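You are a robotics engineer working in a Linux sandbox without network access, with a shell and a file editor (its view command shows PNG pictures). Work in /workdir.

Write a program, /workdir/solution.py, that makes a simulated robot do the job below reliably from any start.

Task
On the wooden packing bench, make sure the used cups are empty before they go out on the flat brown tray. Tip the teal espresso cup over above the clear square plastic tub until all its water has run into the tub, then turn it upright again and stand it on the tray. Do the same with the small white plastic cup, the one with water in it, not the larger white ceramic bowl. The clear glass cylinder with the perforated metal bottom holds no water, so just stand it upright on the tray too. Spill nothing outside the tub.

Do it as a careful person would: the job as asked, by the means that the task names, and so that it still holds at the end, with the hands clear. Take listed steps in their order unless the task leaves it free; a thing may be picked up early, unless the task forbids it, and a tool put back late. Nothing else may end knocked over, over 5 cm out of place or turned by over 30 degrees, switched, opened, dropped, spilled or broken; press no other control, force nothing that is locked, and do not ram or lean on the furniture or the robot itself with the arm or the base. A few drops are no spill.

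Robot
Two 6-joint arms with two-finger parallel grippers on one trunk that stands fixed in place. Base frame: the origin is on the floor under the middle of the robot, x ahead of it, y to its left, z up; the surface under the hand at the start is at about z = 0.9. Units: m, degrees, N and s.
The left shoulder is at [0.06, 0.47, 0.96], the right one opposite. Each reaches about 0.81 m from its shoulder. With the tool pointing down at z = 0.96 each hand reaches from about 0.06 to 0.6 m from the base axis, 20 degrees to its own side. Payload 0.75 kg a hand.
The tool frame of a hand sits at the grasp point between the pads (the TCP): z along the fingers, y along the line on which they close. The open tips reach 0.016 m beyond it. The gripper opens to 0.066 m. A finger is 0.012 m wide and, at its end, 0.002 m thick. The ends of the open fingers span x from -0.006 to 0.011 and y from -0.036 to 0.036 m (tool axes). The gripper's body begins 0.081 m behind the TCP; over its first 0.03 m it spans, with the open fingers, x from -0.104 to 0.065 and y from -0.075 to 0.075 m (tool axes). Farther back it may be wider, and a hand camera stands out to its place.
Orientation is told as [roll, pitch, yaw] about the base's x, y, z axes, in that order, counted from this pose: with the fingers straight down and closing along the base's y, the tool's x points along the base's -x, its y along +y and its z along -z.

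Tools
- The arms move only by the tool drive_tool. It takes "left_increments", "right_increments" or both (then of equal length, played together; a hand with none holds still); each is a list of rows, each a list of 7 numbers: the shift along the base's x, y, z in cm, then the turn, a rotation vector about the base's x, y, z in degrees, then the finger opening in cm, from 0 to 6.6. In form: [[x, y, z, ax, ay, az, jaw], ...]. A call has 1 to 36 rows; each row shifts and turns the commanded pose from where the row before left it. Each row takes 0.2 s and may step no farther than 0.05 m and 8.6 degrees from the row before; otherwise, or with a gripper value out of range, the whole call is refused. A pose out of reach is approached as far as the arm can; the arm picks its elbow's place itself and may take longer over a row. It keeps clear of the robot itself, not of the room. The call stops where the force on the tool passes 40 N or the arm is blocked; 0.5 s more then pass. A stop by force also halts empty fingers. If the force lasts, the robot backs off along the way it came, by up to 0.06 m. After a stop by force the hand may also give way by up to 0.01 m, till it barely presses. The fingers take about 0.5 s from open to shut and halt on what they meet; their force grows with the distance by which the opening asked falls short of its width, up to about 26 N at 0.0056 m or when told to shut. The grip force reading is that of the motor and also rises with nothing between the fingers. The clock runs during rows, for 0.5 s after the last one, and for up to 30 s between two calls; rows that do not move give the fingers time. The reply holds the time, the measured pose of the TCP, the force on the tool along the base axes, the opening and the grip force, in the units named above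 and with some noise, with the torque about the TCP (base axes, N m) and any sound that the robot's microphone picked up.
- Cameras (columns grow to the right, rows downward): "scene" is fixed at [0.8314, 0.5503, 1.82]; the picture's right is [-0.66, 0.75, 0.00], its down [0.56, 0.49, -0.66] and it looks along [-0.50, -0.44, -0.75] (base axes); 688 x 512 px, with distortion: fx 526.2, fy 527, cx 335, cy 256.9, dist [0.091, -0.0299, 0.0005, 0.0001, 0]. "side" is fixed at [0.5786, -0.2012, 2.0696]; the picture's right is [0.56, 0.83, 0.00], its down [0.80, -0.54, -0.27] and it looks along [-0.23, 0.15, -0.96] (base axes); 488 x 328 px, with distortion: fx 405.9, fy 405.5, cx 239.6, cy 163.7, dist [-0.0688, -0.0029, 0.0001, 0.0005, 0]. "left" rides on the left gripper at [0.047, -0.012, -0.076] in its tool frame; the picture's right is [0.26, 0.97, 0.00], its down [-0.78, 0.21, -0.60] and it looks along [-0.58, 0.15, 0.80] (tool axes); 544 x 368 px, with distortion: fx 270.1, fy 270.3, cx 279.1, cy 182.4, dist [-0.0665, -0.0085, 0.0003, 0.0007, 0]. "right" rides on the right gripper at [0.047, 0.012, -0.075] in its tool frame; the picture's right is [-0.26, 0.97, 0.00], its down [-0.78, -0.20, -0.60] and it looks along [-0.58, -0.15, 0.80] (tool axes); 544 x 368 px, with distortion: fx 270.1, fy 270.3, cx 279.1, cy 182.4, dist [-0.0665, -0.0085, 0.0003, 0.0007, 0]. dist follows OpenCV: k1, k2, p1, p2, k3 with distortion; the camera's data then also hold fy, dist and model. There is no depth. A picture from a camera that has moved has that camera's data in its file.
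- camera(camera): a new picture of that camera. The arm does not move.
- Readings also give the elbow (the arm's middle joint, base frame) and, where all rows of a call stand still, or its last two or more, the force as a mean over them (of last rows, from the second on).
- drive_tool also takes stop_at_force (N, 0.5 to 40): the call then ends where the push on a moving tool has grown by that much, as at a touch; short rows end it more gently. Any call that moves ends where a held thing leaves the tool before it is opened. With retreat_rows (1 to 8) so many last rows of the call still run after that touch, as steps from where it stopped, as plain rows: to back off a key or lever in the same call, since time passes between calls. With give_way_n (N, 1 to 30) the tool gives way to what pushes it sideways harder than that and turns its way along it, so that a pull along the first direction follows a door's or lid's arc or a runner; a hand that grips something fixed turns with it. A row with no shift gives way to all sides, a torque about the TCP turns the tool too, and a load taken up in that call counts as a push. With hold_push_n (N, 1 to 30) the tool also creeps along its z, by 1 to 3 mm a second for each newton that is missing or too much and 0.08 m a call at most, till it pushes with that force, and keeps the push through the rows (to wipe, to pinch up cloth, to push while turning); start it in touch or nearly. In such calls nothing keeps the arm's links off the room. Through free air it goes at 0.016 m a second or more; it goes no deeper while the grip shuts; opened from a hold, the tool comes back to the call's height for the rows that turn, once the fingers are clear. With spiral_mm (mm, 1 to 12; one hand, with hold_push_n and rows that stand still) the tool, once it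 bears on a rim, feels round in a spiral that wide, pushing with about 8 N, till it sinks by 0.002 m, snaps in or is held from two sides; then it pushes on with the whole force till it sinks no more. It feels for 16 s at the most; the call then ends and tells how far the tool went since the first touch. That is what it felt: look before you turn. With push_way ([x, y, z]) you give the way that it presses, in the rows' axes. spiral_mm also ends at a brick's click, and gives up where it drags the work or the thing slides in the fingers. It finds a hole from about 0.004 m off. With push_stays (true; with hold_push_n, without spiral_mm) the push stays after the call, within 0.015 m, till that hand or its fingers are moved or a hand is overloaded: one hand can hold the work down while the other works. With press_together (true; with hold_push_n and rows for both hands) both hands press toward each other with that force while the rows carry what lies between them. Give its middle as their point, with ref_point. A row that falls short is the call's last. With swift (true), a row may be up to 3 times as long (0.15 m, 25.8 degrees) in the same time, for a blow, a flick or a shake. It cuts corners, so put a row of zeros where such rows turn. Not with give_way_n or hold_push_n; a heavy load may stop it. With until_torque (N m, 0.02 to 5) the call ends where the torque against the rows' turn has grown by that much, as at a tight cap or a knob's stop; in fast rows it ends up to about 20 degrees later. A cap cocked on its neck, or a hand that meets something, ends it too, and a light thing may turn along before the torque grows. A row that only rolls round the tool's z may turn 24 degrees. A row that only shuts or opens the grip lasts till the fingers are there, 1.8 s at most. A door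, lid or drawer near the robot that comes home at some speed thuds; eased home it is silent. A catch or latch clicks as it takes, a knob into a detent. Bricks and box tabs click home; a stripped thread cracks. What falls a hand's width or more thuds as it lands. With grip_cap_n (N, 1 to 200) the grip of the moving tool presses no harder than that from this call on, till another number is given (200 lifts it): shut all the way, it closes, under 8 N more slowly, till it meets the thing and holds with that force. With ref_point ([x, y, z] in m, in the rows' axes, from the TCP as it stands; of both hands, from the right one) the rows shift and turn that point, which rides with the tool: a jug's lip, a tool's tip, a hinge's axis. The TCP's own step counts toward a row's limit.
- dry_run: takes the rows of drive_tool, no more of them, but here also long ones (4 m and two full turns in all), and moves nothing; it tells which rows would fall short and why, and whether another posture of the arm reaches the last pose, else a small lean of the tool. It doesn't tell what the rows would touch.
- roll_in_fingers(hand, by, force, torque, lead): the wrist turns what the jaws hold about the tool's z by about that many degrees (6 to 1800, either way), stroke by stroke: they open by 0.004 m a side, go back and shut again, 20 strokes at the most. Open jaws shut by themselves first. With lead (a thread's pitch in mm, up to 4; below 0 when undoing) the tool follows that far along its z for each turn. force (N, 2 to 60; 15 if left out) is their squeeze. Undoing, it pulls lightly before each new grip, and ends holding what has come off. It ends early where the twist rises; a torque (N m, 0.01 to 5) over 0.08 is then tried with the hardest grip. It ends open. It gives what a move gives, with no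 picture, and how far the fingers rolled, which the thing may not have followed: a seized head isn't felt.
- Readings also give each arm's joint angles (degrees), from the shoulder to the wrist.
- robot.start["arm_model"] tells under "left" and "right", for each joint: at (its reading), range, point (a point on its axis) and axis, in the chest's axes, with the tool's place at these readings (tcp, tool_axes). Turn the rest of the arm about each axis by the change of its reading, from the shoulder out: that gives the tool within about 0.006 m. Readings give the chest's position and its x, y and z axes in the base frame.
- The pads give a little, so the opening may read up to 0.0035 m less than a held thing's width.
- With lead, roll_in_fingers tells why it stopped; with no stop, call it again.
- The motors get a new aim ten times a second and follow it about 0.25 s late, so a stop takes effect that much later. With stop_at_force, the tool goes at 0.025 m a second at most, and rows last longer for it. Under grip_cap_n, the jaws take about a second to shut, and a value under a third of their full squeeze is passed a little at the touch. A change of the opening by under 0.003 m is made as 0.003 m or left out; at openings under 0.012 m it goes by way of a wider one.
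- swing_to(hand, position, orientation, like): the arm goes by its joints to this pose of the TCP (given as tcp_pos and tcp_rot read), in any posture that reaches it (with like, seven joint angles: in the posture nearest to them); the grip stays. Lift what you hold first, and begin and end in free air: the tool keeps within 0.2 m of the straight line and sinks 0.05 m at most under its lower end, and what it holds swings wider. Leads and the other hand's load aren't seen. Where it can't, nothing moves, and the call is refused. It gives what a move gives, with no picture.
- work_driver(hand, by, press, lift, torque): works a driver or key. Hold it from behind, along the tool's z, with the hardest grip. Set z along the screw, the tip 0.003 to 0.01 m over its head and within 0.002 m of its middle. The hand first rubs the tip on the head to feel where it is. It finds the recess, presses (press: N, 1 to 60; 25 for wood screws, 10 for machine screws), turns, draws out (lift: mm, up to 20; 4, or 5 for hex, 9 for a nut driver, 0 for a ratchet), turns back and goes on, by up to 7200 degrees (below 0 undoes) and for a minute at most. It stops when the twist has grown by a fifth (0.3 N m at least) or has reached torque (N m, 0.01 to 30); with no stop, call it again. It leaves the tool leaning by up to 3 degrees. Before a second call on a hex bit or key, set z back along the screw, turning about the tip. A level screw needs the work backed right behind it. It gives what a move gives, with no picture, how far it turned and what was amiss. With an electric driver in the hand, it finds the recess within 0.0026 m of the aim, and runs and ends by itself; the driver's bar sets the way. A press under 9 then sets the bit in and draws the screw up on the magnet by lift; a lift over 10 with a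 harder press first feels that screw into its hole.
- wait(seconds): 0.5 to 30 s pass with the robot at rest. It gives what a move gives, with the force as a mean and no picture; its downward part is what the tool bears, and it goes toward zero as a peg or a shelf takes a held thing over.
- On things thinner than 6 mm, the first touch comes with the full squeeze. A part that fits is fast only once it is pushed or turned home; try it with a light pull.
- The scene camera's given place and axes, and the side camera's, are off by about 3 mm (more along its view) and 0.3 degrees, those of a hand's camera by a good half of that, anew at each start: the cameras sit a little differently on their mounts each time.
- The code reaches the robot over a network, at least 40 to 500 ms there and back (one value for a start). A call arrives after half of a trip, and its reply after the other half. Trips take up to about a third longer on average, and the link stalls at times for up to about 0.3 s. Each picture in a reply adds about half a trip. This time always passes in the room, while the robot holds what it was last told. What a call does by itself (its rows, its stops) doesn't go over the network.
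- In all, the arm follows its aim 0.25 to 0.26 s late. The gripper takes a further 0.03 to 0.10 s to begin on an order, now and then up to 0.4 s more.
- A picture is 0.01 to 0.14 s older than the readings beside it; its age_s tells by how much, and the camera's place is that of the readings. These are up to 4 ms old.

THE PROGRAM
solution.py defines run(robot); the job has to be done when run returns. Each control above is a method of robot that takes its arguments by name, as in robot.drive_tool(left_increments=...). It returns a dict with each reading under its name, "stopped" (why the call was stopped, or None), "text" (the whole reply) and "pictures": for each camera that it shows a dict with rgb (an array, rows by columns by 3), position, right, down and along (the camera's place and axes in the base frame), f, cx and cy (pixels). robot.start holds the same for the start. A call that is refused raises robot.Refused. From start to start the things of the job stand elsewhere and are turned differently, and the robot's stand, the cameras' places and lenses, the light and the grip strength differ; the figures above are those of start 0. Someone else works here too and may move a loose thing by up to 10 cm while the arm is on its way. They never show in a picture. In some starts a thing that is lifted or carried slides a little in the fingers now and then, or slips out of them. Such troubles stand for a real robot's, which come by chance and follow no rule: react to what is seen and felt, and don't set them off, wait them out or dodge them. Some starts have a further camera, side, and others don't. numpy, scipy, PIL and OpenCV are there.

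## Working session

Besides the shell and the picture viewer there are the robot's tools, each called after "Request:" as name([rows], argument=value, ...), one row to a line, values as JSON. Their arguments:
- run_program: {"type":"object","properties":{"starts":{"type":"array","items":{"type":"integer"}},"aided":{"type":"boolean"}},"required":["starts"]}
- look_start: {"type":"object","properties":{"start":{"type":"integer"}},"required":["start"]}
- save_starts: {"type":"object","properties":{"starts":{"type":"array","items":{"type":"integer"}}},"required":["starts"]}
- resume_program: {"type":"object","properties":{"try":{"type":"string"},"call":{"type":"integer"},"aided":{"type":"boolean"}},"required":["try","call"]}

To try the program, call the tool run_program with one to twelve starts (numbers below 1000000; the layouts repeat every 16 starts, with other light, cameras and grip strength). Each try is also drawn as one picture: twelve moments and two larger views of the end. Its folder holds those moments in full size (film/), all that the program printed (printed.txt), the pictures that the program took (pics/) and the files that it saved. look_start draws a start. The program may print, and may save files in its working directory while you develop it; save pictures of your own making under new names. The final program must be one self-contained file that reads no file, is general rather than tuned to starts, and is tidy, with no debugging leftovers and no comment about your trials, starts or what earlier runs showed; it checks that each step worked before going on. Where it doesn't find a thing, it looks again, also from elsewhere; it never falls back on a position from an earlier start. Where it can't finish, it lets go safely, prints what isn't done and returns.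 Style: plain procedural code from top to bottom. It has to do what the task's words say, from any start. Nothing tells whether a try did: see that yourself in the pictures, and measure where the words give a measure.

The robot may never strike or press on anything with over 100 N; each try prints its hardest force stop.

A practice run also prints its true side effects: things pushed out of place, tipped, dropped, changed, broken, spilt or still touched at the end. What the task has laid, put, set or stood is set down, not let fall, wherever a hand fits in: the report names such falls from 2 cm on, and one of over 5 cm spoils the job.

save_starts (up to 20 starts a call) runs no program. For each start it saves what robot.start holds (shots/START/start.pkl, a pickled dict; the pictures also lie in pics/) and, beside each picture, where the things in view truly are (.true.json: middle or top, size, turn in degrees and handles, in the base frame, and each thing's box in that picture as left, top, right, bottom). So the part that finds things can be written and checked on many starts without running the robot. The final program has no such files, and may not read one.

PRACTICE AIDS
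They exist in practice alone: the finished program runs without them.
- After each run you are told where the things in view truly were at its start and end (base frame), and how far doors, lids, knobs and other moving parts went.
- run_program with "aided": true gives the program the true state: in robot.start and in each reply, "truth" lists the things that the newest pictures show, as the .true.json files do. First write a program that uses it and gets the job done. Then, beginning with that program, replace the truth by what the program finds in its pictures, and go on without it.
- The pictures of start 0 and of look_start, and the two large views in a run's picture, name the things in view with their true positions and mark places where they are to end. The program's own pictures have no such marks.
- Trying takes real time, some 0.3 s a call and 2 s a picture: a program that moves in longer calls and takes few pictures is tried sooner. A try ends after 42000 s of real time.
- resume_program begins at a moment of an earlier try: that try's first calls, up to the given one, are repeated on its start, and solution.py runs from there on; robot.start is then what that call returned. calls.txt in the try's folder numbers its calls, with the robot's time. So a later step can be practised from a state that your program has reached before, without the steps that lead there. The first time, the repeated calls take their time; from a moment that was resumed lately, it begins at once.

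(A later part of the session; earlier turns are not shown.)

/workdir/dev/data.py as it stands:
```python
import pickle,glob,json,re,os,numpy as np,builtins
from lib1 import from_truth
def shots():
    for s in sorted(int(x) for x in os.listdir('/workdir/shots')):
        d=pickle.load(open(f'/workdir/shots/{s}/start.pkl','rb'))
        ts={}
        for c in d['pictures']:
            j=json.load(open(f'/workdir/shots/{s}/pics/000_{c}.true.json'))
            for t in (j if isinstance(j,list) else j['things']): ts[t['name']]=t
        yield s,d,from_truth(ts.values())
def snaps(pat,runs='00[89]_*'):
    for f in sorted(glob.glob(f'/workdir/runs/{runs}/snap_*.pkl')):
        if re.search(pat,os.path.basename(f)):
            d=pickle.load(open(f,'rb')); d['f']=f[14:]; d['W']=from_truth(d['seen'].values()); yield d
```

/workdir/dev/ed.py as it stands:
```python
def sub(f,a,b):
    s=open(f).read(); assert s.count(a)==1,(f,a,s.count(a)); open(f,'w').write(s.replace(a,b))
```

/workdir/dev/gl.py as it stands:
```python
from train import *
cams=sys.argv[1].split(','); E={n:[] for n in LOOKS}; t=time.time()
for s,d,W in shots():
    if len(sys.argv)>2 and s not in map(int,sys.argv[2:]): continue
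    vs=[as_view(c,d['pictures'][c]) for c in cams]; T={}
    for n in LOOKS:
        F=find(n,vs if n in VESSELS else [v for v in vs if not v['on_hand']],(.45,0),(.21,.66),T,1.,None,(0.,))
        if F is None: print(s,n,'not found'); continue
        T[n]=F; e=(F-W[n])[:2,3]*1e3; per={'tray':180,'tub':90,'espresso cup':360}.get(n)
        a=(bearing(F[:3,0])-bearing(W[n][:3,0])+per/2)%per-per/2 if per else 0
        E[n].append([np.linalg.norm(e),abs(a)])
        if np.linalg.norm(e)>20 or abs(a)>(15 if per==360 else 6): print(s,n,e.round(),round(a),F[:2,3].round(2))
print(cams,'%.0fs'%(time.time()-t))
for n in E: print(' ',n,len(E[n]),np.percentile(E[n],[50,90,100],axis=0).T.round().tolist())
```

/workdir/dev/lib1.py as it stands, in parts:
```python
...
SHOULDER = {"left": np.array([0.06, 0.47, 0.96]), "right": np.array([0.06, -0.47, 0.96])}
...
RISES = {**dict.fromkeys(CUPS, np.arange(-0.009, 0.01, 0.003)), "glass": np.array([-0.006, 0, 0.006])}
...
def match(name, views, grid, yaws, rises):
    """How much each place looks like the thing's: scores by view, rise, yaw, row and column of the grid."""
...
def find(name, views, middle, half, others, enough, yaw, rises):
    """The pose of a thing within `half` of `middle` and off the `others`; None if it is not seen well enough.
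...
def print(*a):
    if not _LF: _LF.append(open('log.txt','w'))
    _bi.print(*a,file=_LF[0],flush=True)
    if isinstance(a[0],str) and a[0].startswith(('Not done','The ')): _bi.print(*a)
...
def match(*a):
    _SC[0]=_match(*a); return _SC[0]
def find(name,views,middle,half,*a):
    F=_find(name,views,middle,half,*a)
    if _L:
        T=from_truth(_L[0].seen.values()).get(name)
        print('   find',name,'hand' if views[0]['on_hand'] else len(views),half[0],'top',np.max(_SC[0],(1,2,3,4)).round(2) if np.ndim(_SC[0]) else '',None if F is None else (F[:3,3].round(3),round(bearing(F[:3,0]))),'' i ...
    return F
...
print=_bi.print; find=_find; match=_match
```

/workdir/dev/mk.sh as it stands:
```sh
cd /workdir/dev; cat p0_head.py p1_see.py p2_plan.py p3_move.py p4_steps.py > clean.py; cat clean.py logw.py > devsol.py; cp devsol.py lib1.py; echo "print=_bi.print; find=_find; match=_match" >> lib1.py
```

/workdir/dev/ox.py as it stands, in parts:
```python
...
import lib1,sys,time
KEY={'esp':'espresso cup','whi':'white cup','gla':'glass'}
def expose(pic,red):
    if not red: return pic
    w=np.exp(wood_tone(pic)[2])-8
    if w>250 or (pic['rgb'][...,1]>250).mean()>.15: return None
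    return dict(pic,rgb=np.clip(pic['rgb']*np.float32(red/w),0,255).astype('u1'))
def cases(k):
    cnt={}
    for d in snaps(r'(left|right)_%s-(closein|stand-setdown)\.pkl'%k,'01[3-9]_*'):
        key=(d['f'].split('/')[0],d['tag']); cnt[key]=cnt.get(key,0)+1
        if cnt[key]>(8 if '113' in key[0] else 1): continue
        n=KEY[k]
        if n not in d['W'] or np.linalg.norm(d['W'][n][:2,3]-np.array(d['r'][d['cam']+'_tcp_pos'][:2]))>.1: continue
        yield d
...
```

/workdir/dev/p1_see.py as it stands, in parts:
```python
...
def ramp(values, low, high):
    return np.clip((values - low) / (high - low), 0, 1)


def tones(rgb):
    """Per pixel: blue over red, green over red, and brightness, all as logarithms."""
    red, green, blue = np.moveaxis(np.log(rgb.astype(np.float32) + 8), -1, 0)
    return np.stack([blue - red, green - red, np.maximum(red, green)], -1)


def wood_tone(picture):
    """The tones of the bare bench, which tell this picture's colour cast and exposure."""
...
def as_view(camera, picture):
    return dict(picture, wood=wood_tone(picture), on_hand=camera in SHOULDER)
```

```bash
cd /workdir/dev; python3 - <<'E'
from ed import sub
sub('p1_see.py','''def tones(rgb):''','''def unclipped(rgb):
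    """The picture with the green and red of overexposed wood restored from the channels that are left."""
    red, green, blue = np.moveaxis(rgb.astype(np.float32) + 8, -1, 0)
    green = np.maximum(green, 1.4 * blue * ramp(green, 250, 260) * ramp(blue, 262, 250))
    red = np.maximum(red, green * (green / blue) ** 0.6 * ramp(red, 250, 260))
    return np.stack([red, green, blue], -1) - 8


def tones(rgb):''')
sub('p1_see.py','''    return dict(picture, wood=wood_tone(picture), on_hand=camera in SHOULDER)''','''    view = dict(picture, rgb=unclipped(picture["rgb"]), on_hand=camera in SHOULDER)
    return dict(view, wood=wood_tone(view))''')
E
sh mk.sh; time python3 ox.py whi,esp,gla 0,290,330,380,430
cat > o3.py <<'E'
from ox import *
from PIL import Image
D=list(cases('whi'))[::2]; rows=[]
for d in [D[0],D[5],D[9],D[13]]:
    ims=[]
    for red in (0,300,380):
        p=expose(d['pic'],red) or d['pic']; v=as_view('right',p); g=220/np.exp(v['wood'][2])
        ims+=[p['rgb'][:200,120:440]]+([np.clip(v['rgb']*g,0,255).astype('u1')[:200,120:440]] if red else [])
    rows.append(np.hstack(ims))
Image.fromarray(np.vstack(rows)).save('m1.png')
E
python3 o3.py
```

```text
whi 0 45 score [1.1  1.21 1.34] xy [0. 0. 0.] z [0. 0. 0. 0. 0.] yaw [0. 0. 0.] n>25 0
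     []
whi 290 42 score [0.61 0.77 1.07] xy [  3.  10. 140.] z [-3.  0.  3.  9. 99.] yaw [0. 0. 0.] n>25 0
whi 330 42 score [0.75 0.8  1.05] xy [ 3.  6. 10.] z [-3. -0.  3.  6.  9.] yaw [0. 0. 0.] n>25 0
whi 380 42 score [0.72 0.82 0.94] xy [ 5.  8. 10.] z [-9.  0.  3.  6. 12.] yaw [0. 0. 0.] n>25 0
whi 430 42 score [0.65 0.72 0.87] xy [  6.  12. 140.] z [-6.  0.  3.  9. 99.] yaw [0. 0. 0.] n>25 0
esp 0 54 score [1.3  1.58 1.81] xy [0. 0. 0.] z [0. 0. 0. 0. 0.] yaw [2. 5. 7.] n>25 0
     []
esp 290 43 score [1.26 1.49 1.7 ] xy [0. 3. 6.] z [-3. -0.  0.  0.  3.] yaw [1. 5. 7.] n>25 0
esp 330 43 score [1.3  1.48 1.68] xy [0. 4. 7.] z [-3. -3.  0.  0.  3.] yaw [1. 5. 7.] n>25 0
esp 380 43 score [1.28 1.47 1.62] xy [0. 4. 7.] z [-6. -3.  0.  0.  3.] yaw [  2.   6. 122.] n>25 1
esp 430 43 score [1.12 1.27 1.49] xy [0. 6. 9.] z [-6. -0.  0.  3.  3.] yaw [  1.   5. 122.] n>25 1
gla 0 48 score [0.95 1.05 1.17] xy [0. 0. 0.] z [0. 0. 0. 0. 0.] yaw [0. 0. 0.] n>25 0
     [(0.96, 0, '014_start100/snap_037_'), (0.97, 0, '014_start101/snap_037_'), (0.95, 0, '014_start99/snap_025_l')]
gla 290 46 score [0.51 0.69 1.03] xy [  3.  76. 140.] z [-6. -0.  0. 52. 99.] yaw [0. 0. 0.] n>25 0
gla 330 46 score [0.46 0.61 0.91] xy [  3. 140. 140.] z [-12.  -6.   0.  99.  99.] yaw [0. 0. 0.] n>25 0
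gla 380 46 score [0.46 0.62 0.81] xy [  4. 140. 140.] z [-6. -0.  0. 99. 99.] yaw [0. 0. 0.] n>25 0
gla 430 46 score [0.2  0.46 0.74] xy [  4. 140. 140.] z [-6. -0.  0. 99. 99.] yaw [0. 0. 0.] n>25 0
real	0m22.192s
user	0m22.313s
sys	0m0.068s
```

View /workdir/dev/m1.png

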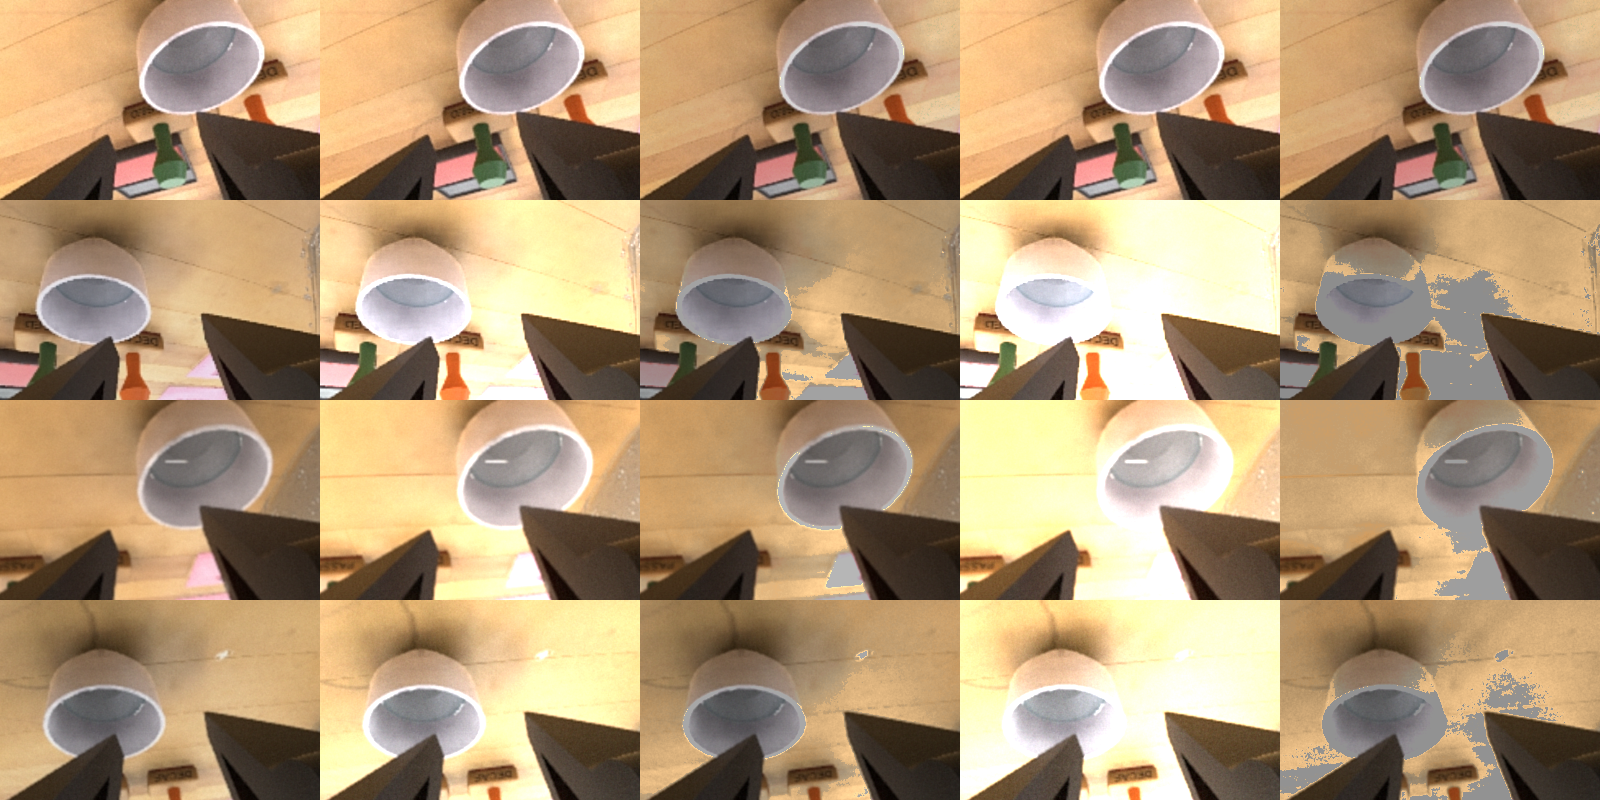

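```bash
cd /workdir/dev; python3 - <<'E'
from ed import sub
sub('p1_see.py','''    """The picture with the green and red of overexposed wood restored from the channels that are left."""
    red, green, blue = np.moveaxis(rgb.astype(np.float32) + 8, -1, 0)
    green = np.maximum(green, 1.4 * blue * ramp(green, 250, 260) * ramp(blue, 262, 250))
    red = np.maximum(red, green * (green / blue) ** 0.6 * ramp(red, 250, 260))
    return np.stack([red, green, blue], -1) - 8
''','''    """The picture with overexposed wood restored from the channels that are left, and pure white as bright as that."""
    red, green, blue = np.moveaxis(rgb.astype(np.float32) + 8, -1, 0)
    white = ramp(blue, 245, 260)
    green = green + np.maximum(1.4 * blue - green, 0) * ramp(green, 250, 260) * (1 - white)
    red = red + np.maximum(green * (green / blue) ** 0.6 - red, 0) * ramp(red, 250, 260)
    gain = 1 + white * max(np.percentile(red, 90) / 263 - 1, 0)
    return np.stack([red, green, blue], -1) * gain[..., None].astype(np.float32) - 8
''')
E
sh mk.sh; time python3 ox.py whi,esp,gla 0,290,330,380,430;python3 o3.py
```

```text
whi 0 45 score [1.1  1.21 1.34] xy [0. 0. 0.] z [0. 0. 0. 0. 0.] yaw [0. 0. 0.] n>25 0
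     []
whi 290 42 score [0.68 0.78 1.16] xy [  0.   4. 140.] z [-3. -0.  0.  3. 99.] yaw [0. 0. 0.] n>25 0
whi 330 42 score [0.77 0.9  1.19] xy [ 2.  4. 11.] z [-9. -6.  0.  3.  3.] yaw [0. 0. 0.] n>25 0
whi 380 42 score [0.74 0.87 1.11] xy [4. 6. 8.] z [-9. -6. -3.  3.  6.] yaw [0. 0. 0.] n>25 0
whi 430 42 score [0.68 0.74 0.98] xy [  4.   8. 140.] z [-12.  -9.  -3.   3.  99.] yaw [0. 0. 0.] n>25 0
esp 0 54 score [1.07 1.51 1.8 ] xy [0. 0. 0.] z [0. 0. 0. 0. 0.] yaw [2. 5. 7.] n>25 0
     []
esp 290 43 score [1.28 1.47 1.7 ] xy [0. 3. 7.] z [-3. -0.  0.  0.  3.] yaw [1. 5. 7.] n>25 0
esp 330 43 score [1.32 1.41 1.61] xy [0. 3. 7.] z [-0. -0.  0.  0.  3.] yaw [2. 5. 7.] n>25 0
esp 380 43 score [1.09 1.33 1.5 ] xy [0. 4. 9.] z [-0. -0.  0.  3.  3.] yaw [1. 5. 7.] n>25 0
esp 430 43 score [0.91 1.06 1.36] xy [2. 5. 9.] z [-3. -0.  0.  3.  3.] yaw [  1.   6. 122.] n>25 1
gla 0 48 score [0.9  1.02 1.15] xy [0. 0. 0.] z [0. 0. 0. 0. 0.] yaw [0. 0. 0.] n>25 0
     [(0.96, 0, '014_start100/snap_037_'), (0.97, 0, '014_start101/snap_037_'), (0.99, 0, '014_start103/snap_037_'), (0.9, 0, '014_start99/snap_025_l'), (0.99, 0, '016_start113/snap_059_')]
gla 290 46 score [0.67 0.81 1.09] xy [  3.   7. 140.] z [-6. -6.  0.  0. 99.] yaw [0. 0. 0.] n>25 0
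gla 330 46 score [0.77 0.94 1.15] xy [3. 6. 8.] z [-12.  -6.   0.   0.   0.] yaw [0. 0. 0.] n>25 0
gla 380 46 score [0.72 1.02 1.21] xy [ 3.  6. 29.] z [-12.  -6.   0.   6.   6.] yaw [0. 0. 0.] n>25 0
gla 430 46 score [0.57 0.95 1.19] xy [  3.   6. 140.] z [-6. -0.  0.  6. 99.] yaw [0. 0. 0.] n>25 0
real	0m23.639s
user	0m23.621s
sys	0m0.192s
```

View /workdir/dev/m1.png

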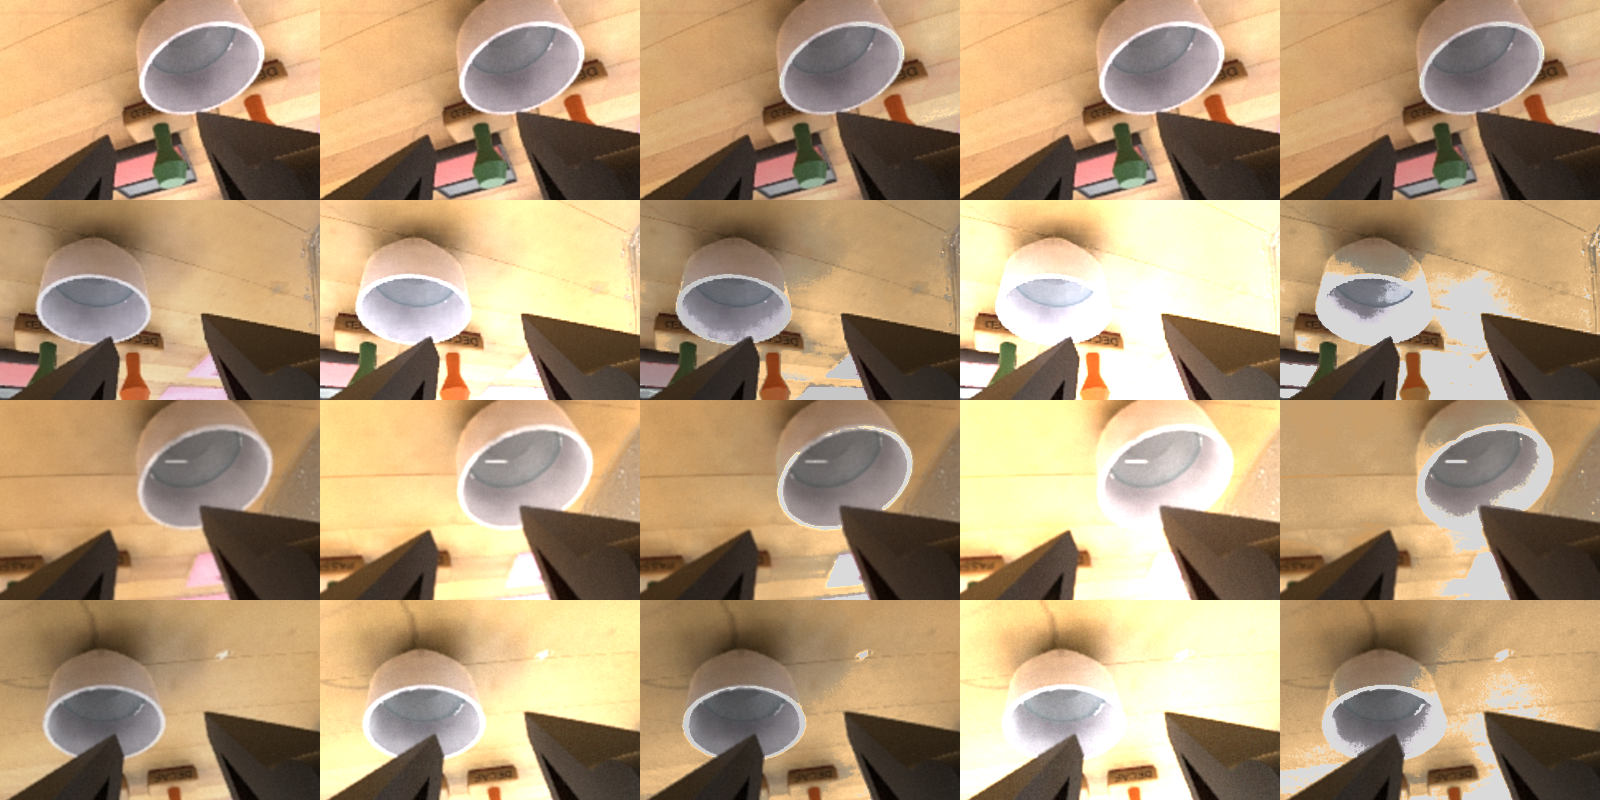

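```bash
cd /workdir/dev; cat > o4.py <<'E'
from ox import *
from PIL import Image
k=sys.argv[1]; red=int(sys.argv[2]); n=KEY[k]; R=[]
def sc(v,T):
    g=np.stack(np.meshgrid(*[(np.arange(72)-36)*.0025]*2,indexing='ij'),-1); near=np.linalg.norm(g,axis=-1)<.03
    return (match(n,[v],g+T[:2,3],np.zeros(1),RISES[n])*near).max()
for d in cases(k):
    p=expose(d['pic'],red)
    if p is None: continue
    v=as_view(d['cam'],p); v0=as_view(d['cam'],d['pic']); R.append((sc(v,d['W'][n]),sc(v0,d['W'][n]),d,v,v0,p))
R.sort(key=lambda r:r[0]); rows=[]
for s,s0,d,v,v0,p in R[:5]:
    print(round(s,2),round(s0,2),d['f'],v['wood'],v0['wood'],np.percentile(v['rgb'][...,0],90))
    rows.append(np.hstack([np.clip(x['rgb']*220/np.exp(x['wood'][2]),0,255).astype('u1')[:220] for x in(v0,v)]+[p['rgb'][:220]]))
Image.fromarray(np.vstack(rows)).save('m1.png')
E
python3 o4.py gla 290; cp m1.png m2.png; python3 o4.py whi 290
```

```text
0.67 0.96 014_start100/snap_037_left_gla-stand-setdown.pkl [-0.5629 -0.2111  5.7678] [-0.577  -0.2208  5.3033] 314.0792
0.76 1.14 014_start97/snap_041_left_gla-stand-setdown.pkl [-0.5435 -0.2038  5.7959] [-0.5513 -0.1948  5.4027] 255.0
0.78 0.97 014_start101/snap_037_left_gla-stand-setdown.pkl [-0.5384 -0.2019  5.8317] [-0.5047 -0.1791  5.4161] 295.53384
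0.8 1.06 014_start105/snap_037_left_gla-stand-setdown.pkl [-0.5384 -0.2019  5.8367] [-0.5211 -0.2009  5.5452] 275.39456
0.81 1.05 014_start99/snap_030_left_gla-stand-setdown.pkl [-0.5527 -0.2072  5.7854] [-0.578  -0.2109  5.4806] 311.23486
0.68 1.3 016_start125/snap_023_right_whi-stand-setdown.pkl [-0.5384 -0.2019  5.8565] [-0.4654 -0.1542  5.4139] 238.0
0.69 1.23 016_start127/snap_028_right_whi-stand-setdown.pkl [-0.5384 -0.2019  5.9274] [-0.4407 -0.1747  5.4337] 284.10187
0.7 1.1 014_start103/snap_028_right_whi-stand-setdown.pkl [-0.5384 -0.2019  5.8996] [-0.4191 -0.1559  5.3936] 228.0
0.7 1.15 014_start97/snap_028_right_whi-stand-setdown.pkl [-0.5384 -0.2019  5.9229] [-0.499  -0.2152  5.3008] 260.49472
0.77 1.34 014_start101/snap_028_right_whi-stand-setdown.pkl [-0.5384 -0.2019  5.8516] [-0.4863 -0.1699  5.4072] 255.0
```

View /workdir/dev/m1.png

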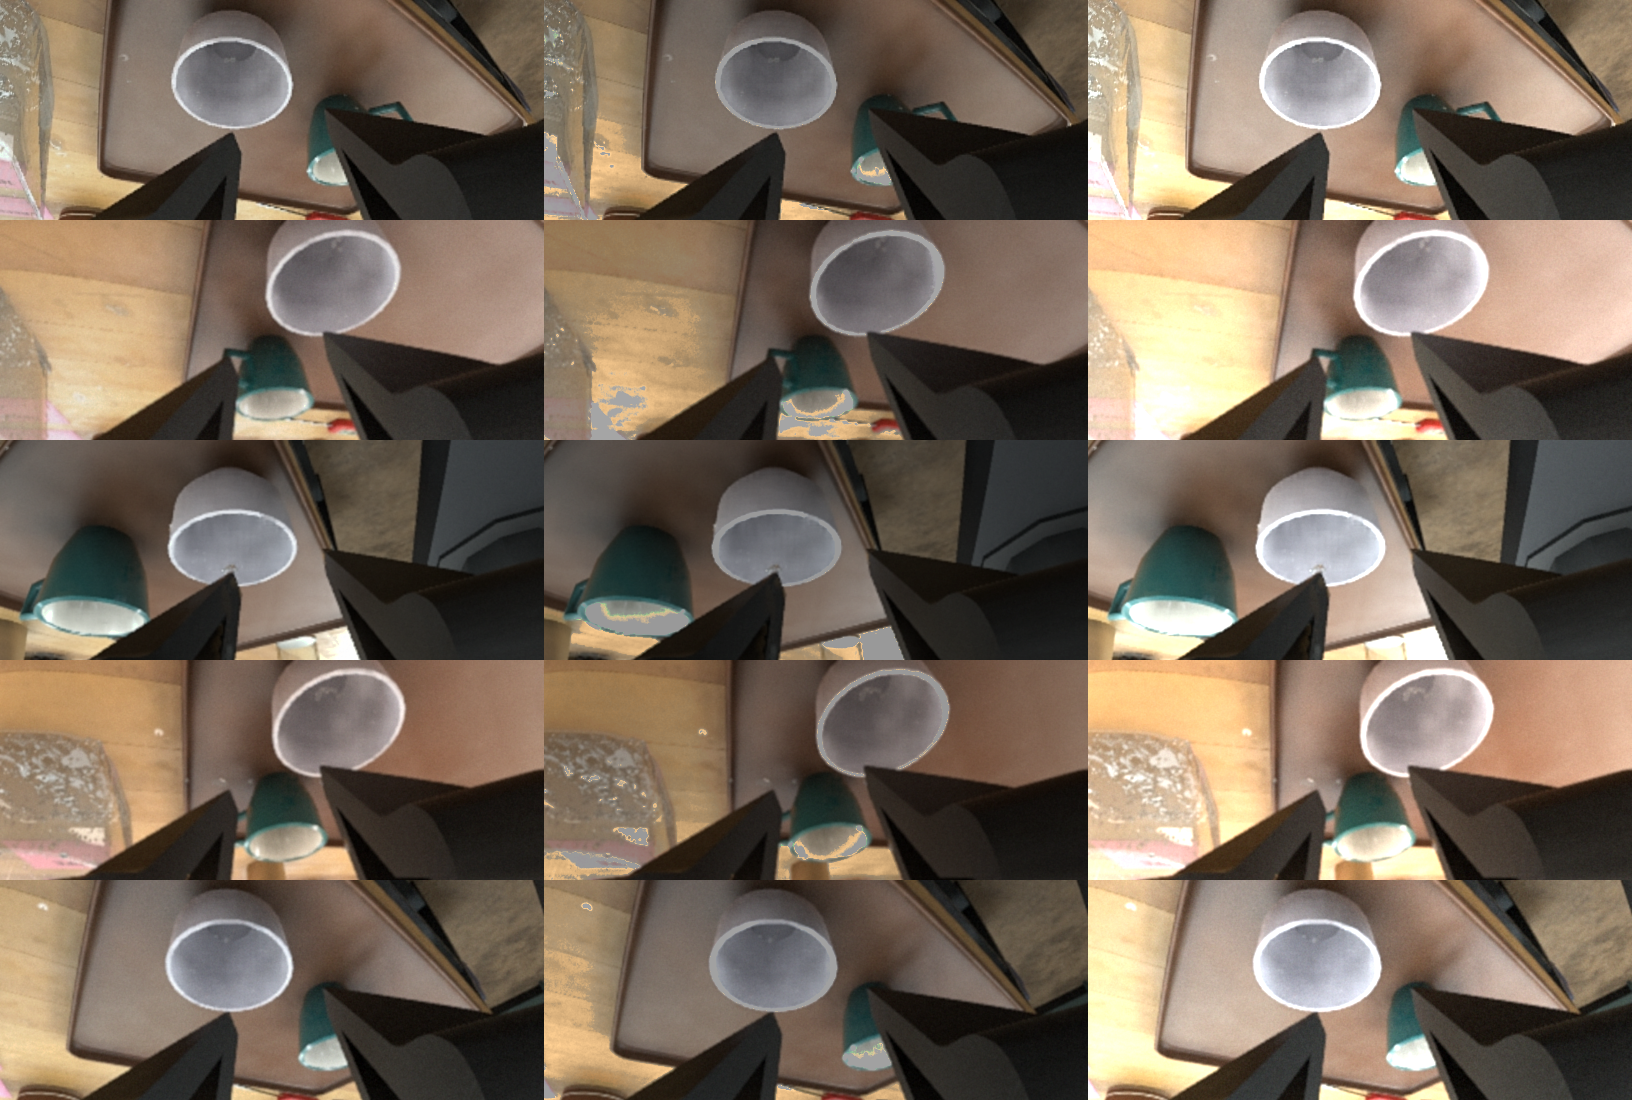

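```bash
cd /workdir/dev; python3 - <<'E'
from ed import sub
sub('p1_see.py','''    """The picture with overexposed wood restored from the channels that are left, and pure white as bright as that."""
    red, green, blue = np.moveaxis(rgb.astype(np.float32) + 8, -1, 0)
    white = ramp(blue, 245, 260)
    green = green + np.maximum(1.4 * blue - green, 0) * ramp(green, 250, 260) * (1 - white)
    red = red + np.maximum(green * (green / blue) ** 0.6 - red, 0) * ramp(red, 250, 260)
    gain = 1 + white * max(np.percentile(red, 90) / 263 - 1, 0)
    return np.stack([red, green, blue], -1) * gain[..., None].astype(np.float32) - 8
''','''    """The picture with the green and red of overexposed wood restored from the channels that are left."""
    red, green, blue = np.moveaxis(rgb.astype(np.float32) + 8, -1, 0)
    green = green + np.maximum(1.4 * blue - green, 0) * ramp(green, 250, 260) * ramp(blue, 250, 235)
    red = red + np.maximum(green * (green / blue) ** 0.6 - red, 0) * ramp(red, 250, 260)
    return np.stack([red, green, blue], -1) - 8
''')
sub('p1_see.py','''    view = dict(picture, rgb=unclipped(picture["rgb"]), on_hand=camera in SHOULDER)
    return dict(view, wood=wood_tone(view))''','''    """A picture made ready for `find`; what is pure white in it counts as at least as bright as the wood."""
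    view = dict(picture, rgb=unclipped(picture["rgb"]), on_hand=camera in SHOULDER)
    view["wood"] = wood_tone(view)
    view["rgb"] += ramp(view["rgb"].min(-1, keepdims=True), 227, 250) * max(np.exp(view["wood"][2]) - 263, 0)
    return view''')
E
sh mk.sh; time python3 ox.py whi,esp,gla 0,290,330,380,430; python3 o4.py whi 330
```

```text
whi 0 45 score [1.1  1.21 1.34] xy [0. 0. 0.] z [0. 0. 0. 0. 0.] yaw [0. 0. 0.] n>25 0
     []
whi 290 42 score [0.95 1.11 1.29] xy [0. 3. 4.] z [-3. -0.  0.  3.  3.] yaw [0. 0. 0.] n>25 0
whi 330 42 score [1.12 1.21 1.34] xy [ 0.  4. 11.] z [-9. -6.  0.  0.  3.] yaw [0. 0. 0.] n>25 0
whi 380 42 score [0.79 1.01 1.21] xy [ 4.  7. 18.] z [-18.  -9.  -3.   0.   0.] yaw [0. 0. 0.] n>25 0
whi 430 42 score [0.64 0.71 1.01] xy [  4.  12. 140.] z [-18.  -9.  -3.   0.  99.] yaw [0. 0. 0.] n>25 0
esp 0 54 score [1.   1.44 1.79] xy [0. 0. 0.] z [0. 0. 0. 0. 0.] yaw [ 2.  5. 10.] n>25 0
     [(1.0, 10, '016_start113/snap_037_')]
esp 290 43 score [1.23 1.47 1.64] xy [0. 2. 7.] z [-0. -0.  0.  0.  3.] yaw [1. 5. 7.] n>25 0
esp 330 43 score [1.23 1.35 1.57] xy [0. 3. 7.] z [-3. -0.  0.  3.  3.] yaw [1. 5. 7.] n>25 0
esp 380 43 score [1.01 1.17 1.45] xy [0. 5. 9.] z [-0. -0.  0.  3.  6.] yaw [ 1.  6. 13.] n>25 0
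esp 430 43 score [0.82 0.97 1.23] xy [ 3.  7. 23.] z [-18.  -3.   0.   3.   6.] yaw [  1.   6. 122.] n>25 2
gla 0 48 score [0.96 1.06 1.17] xy [0. 0. 0.] z [0. 0. 0. 0. 0.] yaw [0. 0. 0.] n>25 0
     [(0.96, 0, '014_start100/snap_037_'), (0.97, 0, '014_start101/snap_037_'), (0.97, 0, '014_start99/snap_025_l')]
gla 290 46 score [0.76 0.96 1.15] xy [0. 5. 8.] z [-12.  -0.   0.   0.   6.] yaw [0. 0. 0.] n>25 0
gla 330 46 score [0.92 1.   1.17] xy [2. 5. 6.] z [-12.  -6.   0.   3.   6.] yaw [0. 0. 0.] n>25 0
gla 380 46 score [0.96 1.06 1.23] xy [ 4.  6. 26.] z [-12.  -0.   0.   6.   6.] yaw [0. 0. 0.] n>25 0
gla 430 46 score [0.43 0.89 1.21] xy [  4.   6. 140.] z [-6. -0.  0.  6. 99.] yaw [0. 0. 0.] n>25 0
1.12 1.1 014_start103/snap_028_right_whi-stand-setdown.pkl [-0.5384 -0.2019  5.9229] [-0.4191 -0.1558  5.3936] 335.17108
1.17 1.3 016_start125/snap_023_right_whi-stand-setdown.pkl [-0.5384 -0.2019  5.8855] [-0.4654 -0.1542  5.4139] 289.4884
1.17 1.35 014_start106/snap_022_right_whi-stand-setdown.pkl [-0.5384 -0.2019  5.8855] [-0.4804 -0.1755  5.4638] 269.65894
1.21 1.21 016_start112/snap_022_right_whi-stand-setdown.pkl [-0.5384 -0.2019  5.8807] [-0.4796 -0.1894  5.3891] 282.19586
1.21 1.34 014_start101/snap_028_right_whi-stand-setdown.pkl [-0.5384 -0.2019  5.8807] [-0.4863 -0.1699  5.4072] 337.00317
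real	0m29.798s
user	0m29.877s
sys	0m0.104s
```

```bash
cd /workdir/dev; cat > o5.py <<'E'
from ox import *
R='016_start113'
D=list(snaps('_search',R))
for i in range(0,len(D),3):
    vs=[as_view(d['cam'],d['pic']) for d in D[i:i+3]]; W=D[i]['W']; n='white cup'; S=[]
    m=lib1.match; lib1.match=lambda *a:(S.append((m(*a),a[2])),S[-1][0])[1]
    F=lib1.find(n,vs,(.45,0),(.21,.66),{k:W[k] for k in('tray','tub','espresso cup')},1.,None,(0.,)); lib1.match=m
    sc,g=S[0]; near=np.linalg.norm(g-W[n][:2,3],axis=-1)<.025; sc=sc[:,0,0]
    print([d['cam'] for d in D[i:i+3]],(sc*near).max((1,2)).round(2),(sc*~near).max((1,2)).round(2),None if F is None else ((F-W[n])[:3,3]*1e3).round())
E
python3 o5.py; (python3 gl.py scene,left,right > g1.txt &  python3 gl.py scene,side,left,right > g2.txt; wait); cat g1.txt g2.txt
```

```text
['scene', 'left', 'right'] [0.79 0.   1.24] [0.73 0.71 0.98] [ 2. 11.  0.]
['scene', 'left', 'right'] [0.79 0.01 1.39] [0.73 0.79 0.75] [-2. 11.  0.]
['scene', 'left', 'right'] [0.79 0.   1.21] [0.55 0.62 0.76] [-1.  9.  0.]
['scene', 'left', 'right'] [0.8  0.   0.56] [0.55 0.59 0.56] None
['scene', 'left', 'right'] [0.8  0.   0.45] [0.55 0.69 0.65] None
['scene', 'left', 'right'] [0.83 0.   0.76] [0.56 0.87 0.67] None
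['scene', 'left', 'right'] 93s
  tray 56 [[7.0, 11.0, 18.0], [0.0, 0.0, 2.0]]
  tub 56 [[5.0, 10.0, 15.0], [1.0, 2.0, 4.0]]
  espresso cup 56 [[6.0, 9.0, 11.0], [2.0, 4.0, 7.0]]
  white cup 56 [[6.0, 11.0, 13.0], [0.0, 0.0, 0.0]]
  glass 56 [[6.0, 9.0, 16.0], [0.0, 0.0, 0.0]]
['scene', 'side', 'left', 'right'] 105s
  tray 56 [[5.0, 8.0, 10.0], [0.0, 0.0, 2.0]]
  tub 56 [[3.0, 5.0, 6.0], [1.0, 2.0, 2.0]]
  espresso cup 56 [[4.0, 7.0, 8.0], [1.0, 3.0, 6.0]]
  white cup 56 [[4.0, 7.0, 11.0], [0.0, 0.0, 0.0]]
  glass 56 [[3.0, 6.0, 7.0], [0.0, 0.0, 0.0]]
```

```bash
cd /workdir/dev; sed -e 's/vs=\[as_view(c,d\[.pictures.\]\[c\]) for c in cams\]/vs=[as_view(c,expose(d["pictures"][c],RED[c]) or d["pictures"][c]) for c in cams]/' -e '1a from ox import expose; import os; RED=dict(zip(("scene","left","right"),map(int,os.environ["RED"].split(","))))' gl.py > gl2.py; (RED=0,370,370 python3 gl2.py scene,left,right > g1.txt &  RED=300,300,300 python3 gl2.py scene,left,right > g2.txt; wait); cat g1.txt g2.txt
```

```text
['scene', 'left', 'right'] 90s
  tray 56 [[7.0, 11.0, 18.0], [0.0, 0.0, 2.0]]
  tub 56 [[5.0, 10.0, 15.0], [1.0, 2.0, 4.0]]
  espresso cup 56 [[6.0, 9.0, 11.0], [2.0, 4.0, 7.0]]
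  white cup 56 [[5.0, 11.0, 12.0], [0.0, 0.0, 0.0]]
  glass 56 [[6.0, 10.0, 16.0], [0.0, 0.0, 0.0]]
46 tray [20.  5.] 0 [0.45 0.02]
['scene', 'left', 'right'] 90s
  tray 56 [[7.0, 13.0, 21.0], [0.0, 0.0, 2.0]]
  tub 56 [[5.0, 12.0, 17.0], [1.0, 3.0, 4.0]]
  espresso cup 56 [[6.0, 9.0, 12.0], [2.0, 4.0, 7.0]]
  white cup 56 [[5.0, 11.0, 14.0], [0.0, 0.0, 0.0]]
  glass 56 [[6.0, 9.0, 16.0], [0.0, 0.0, 0.0]]
```

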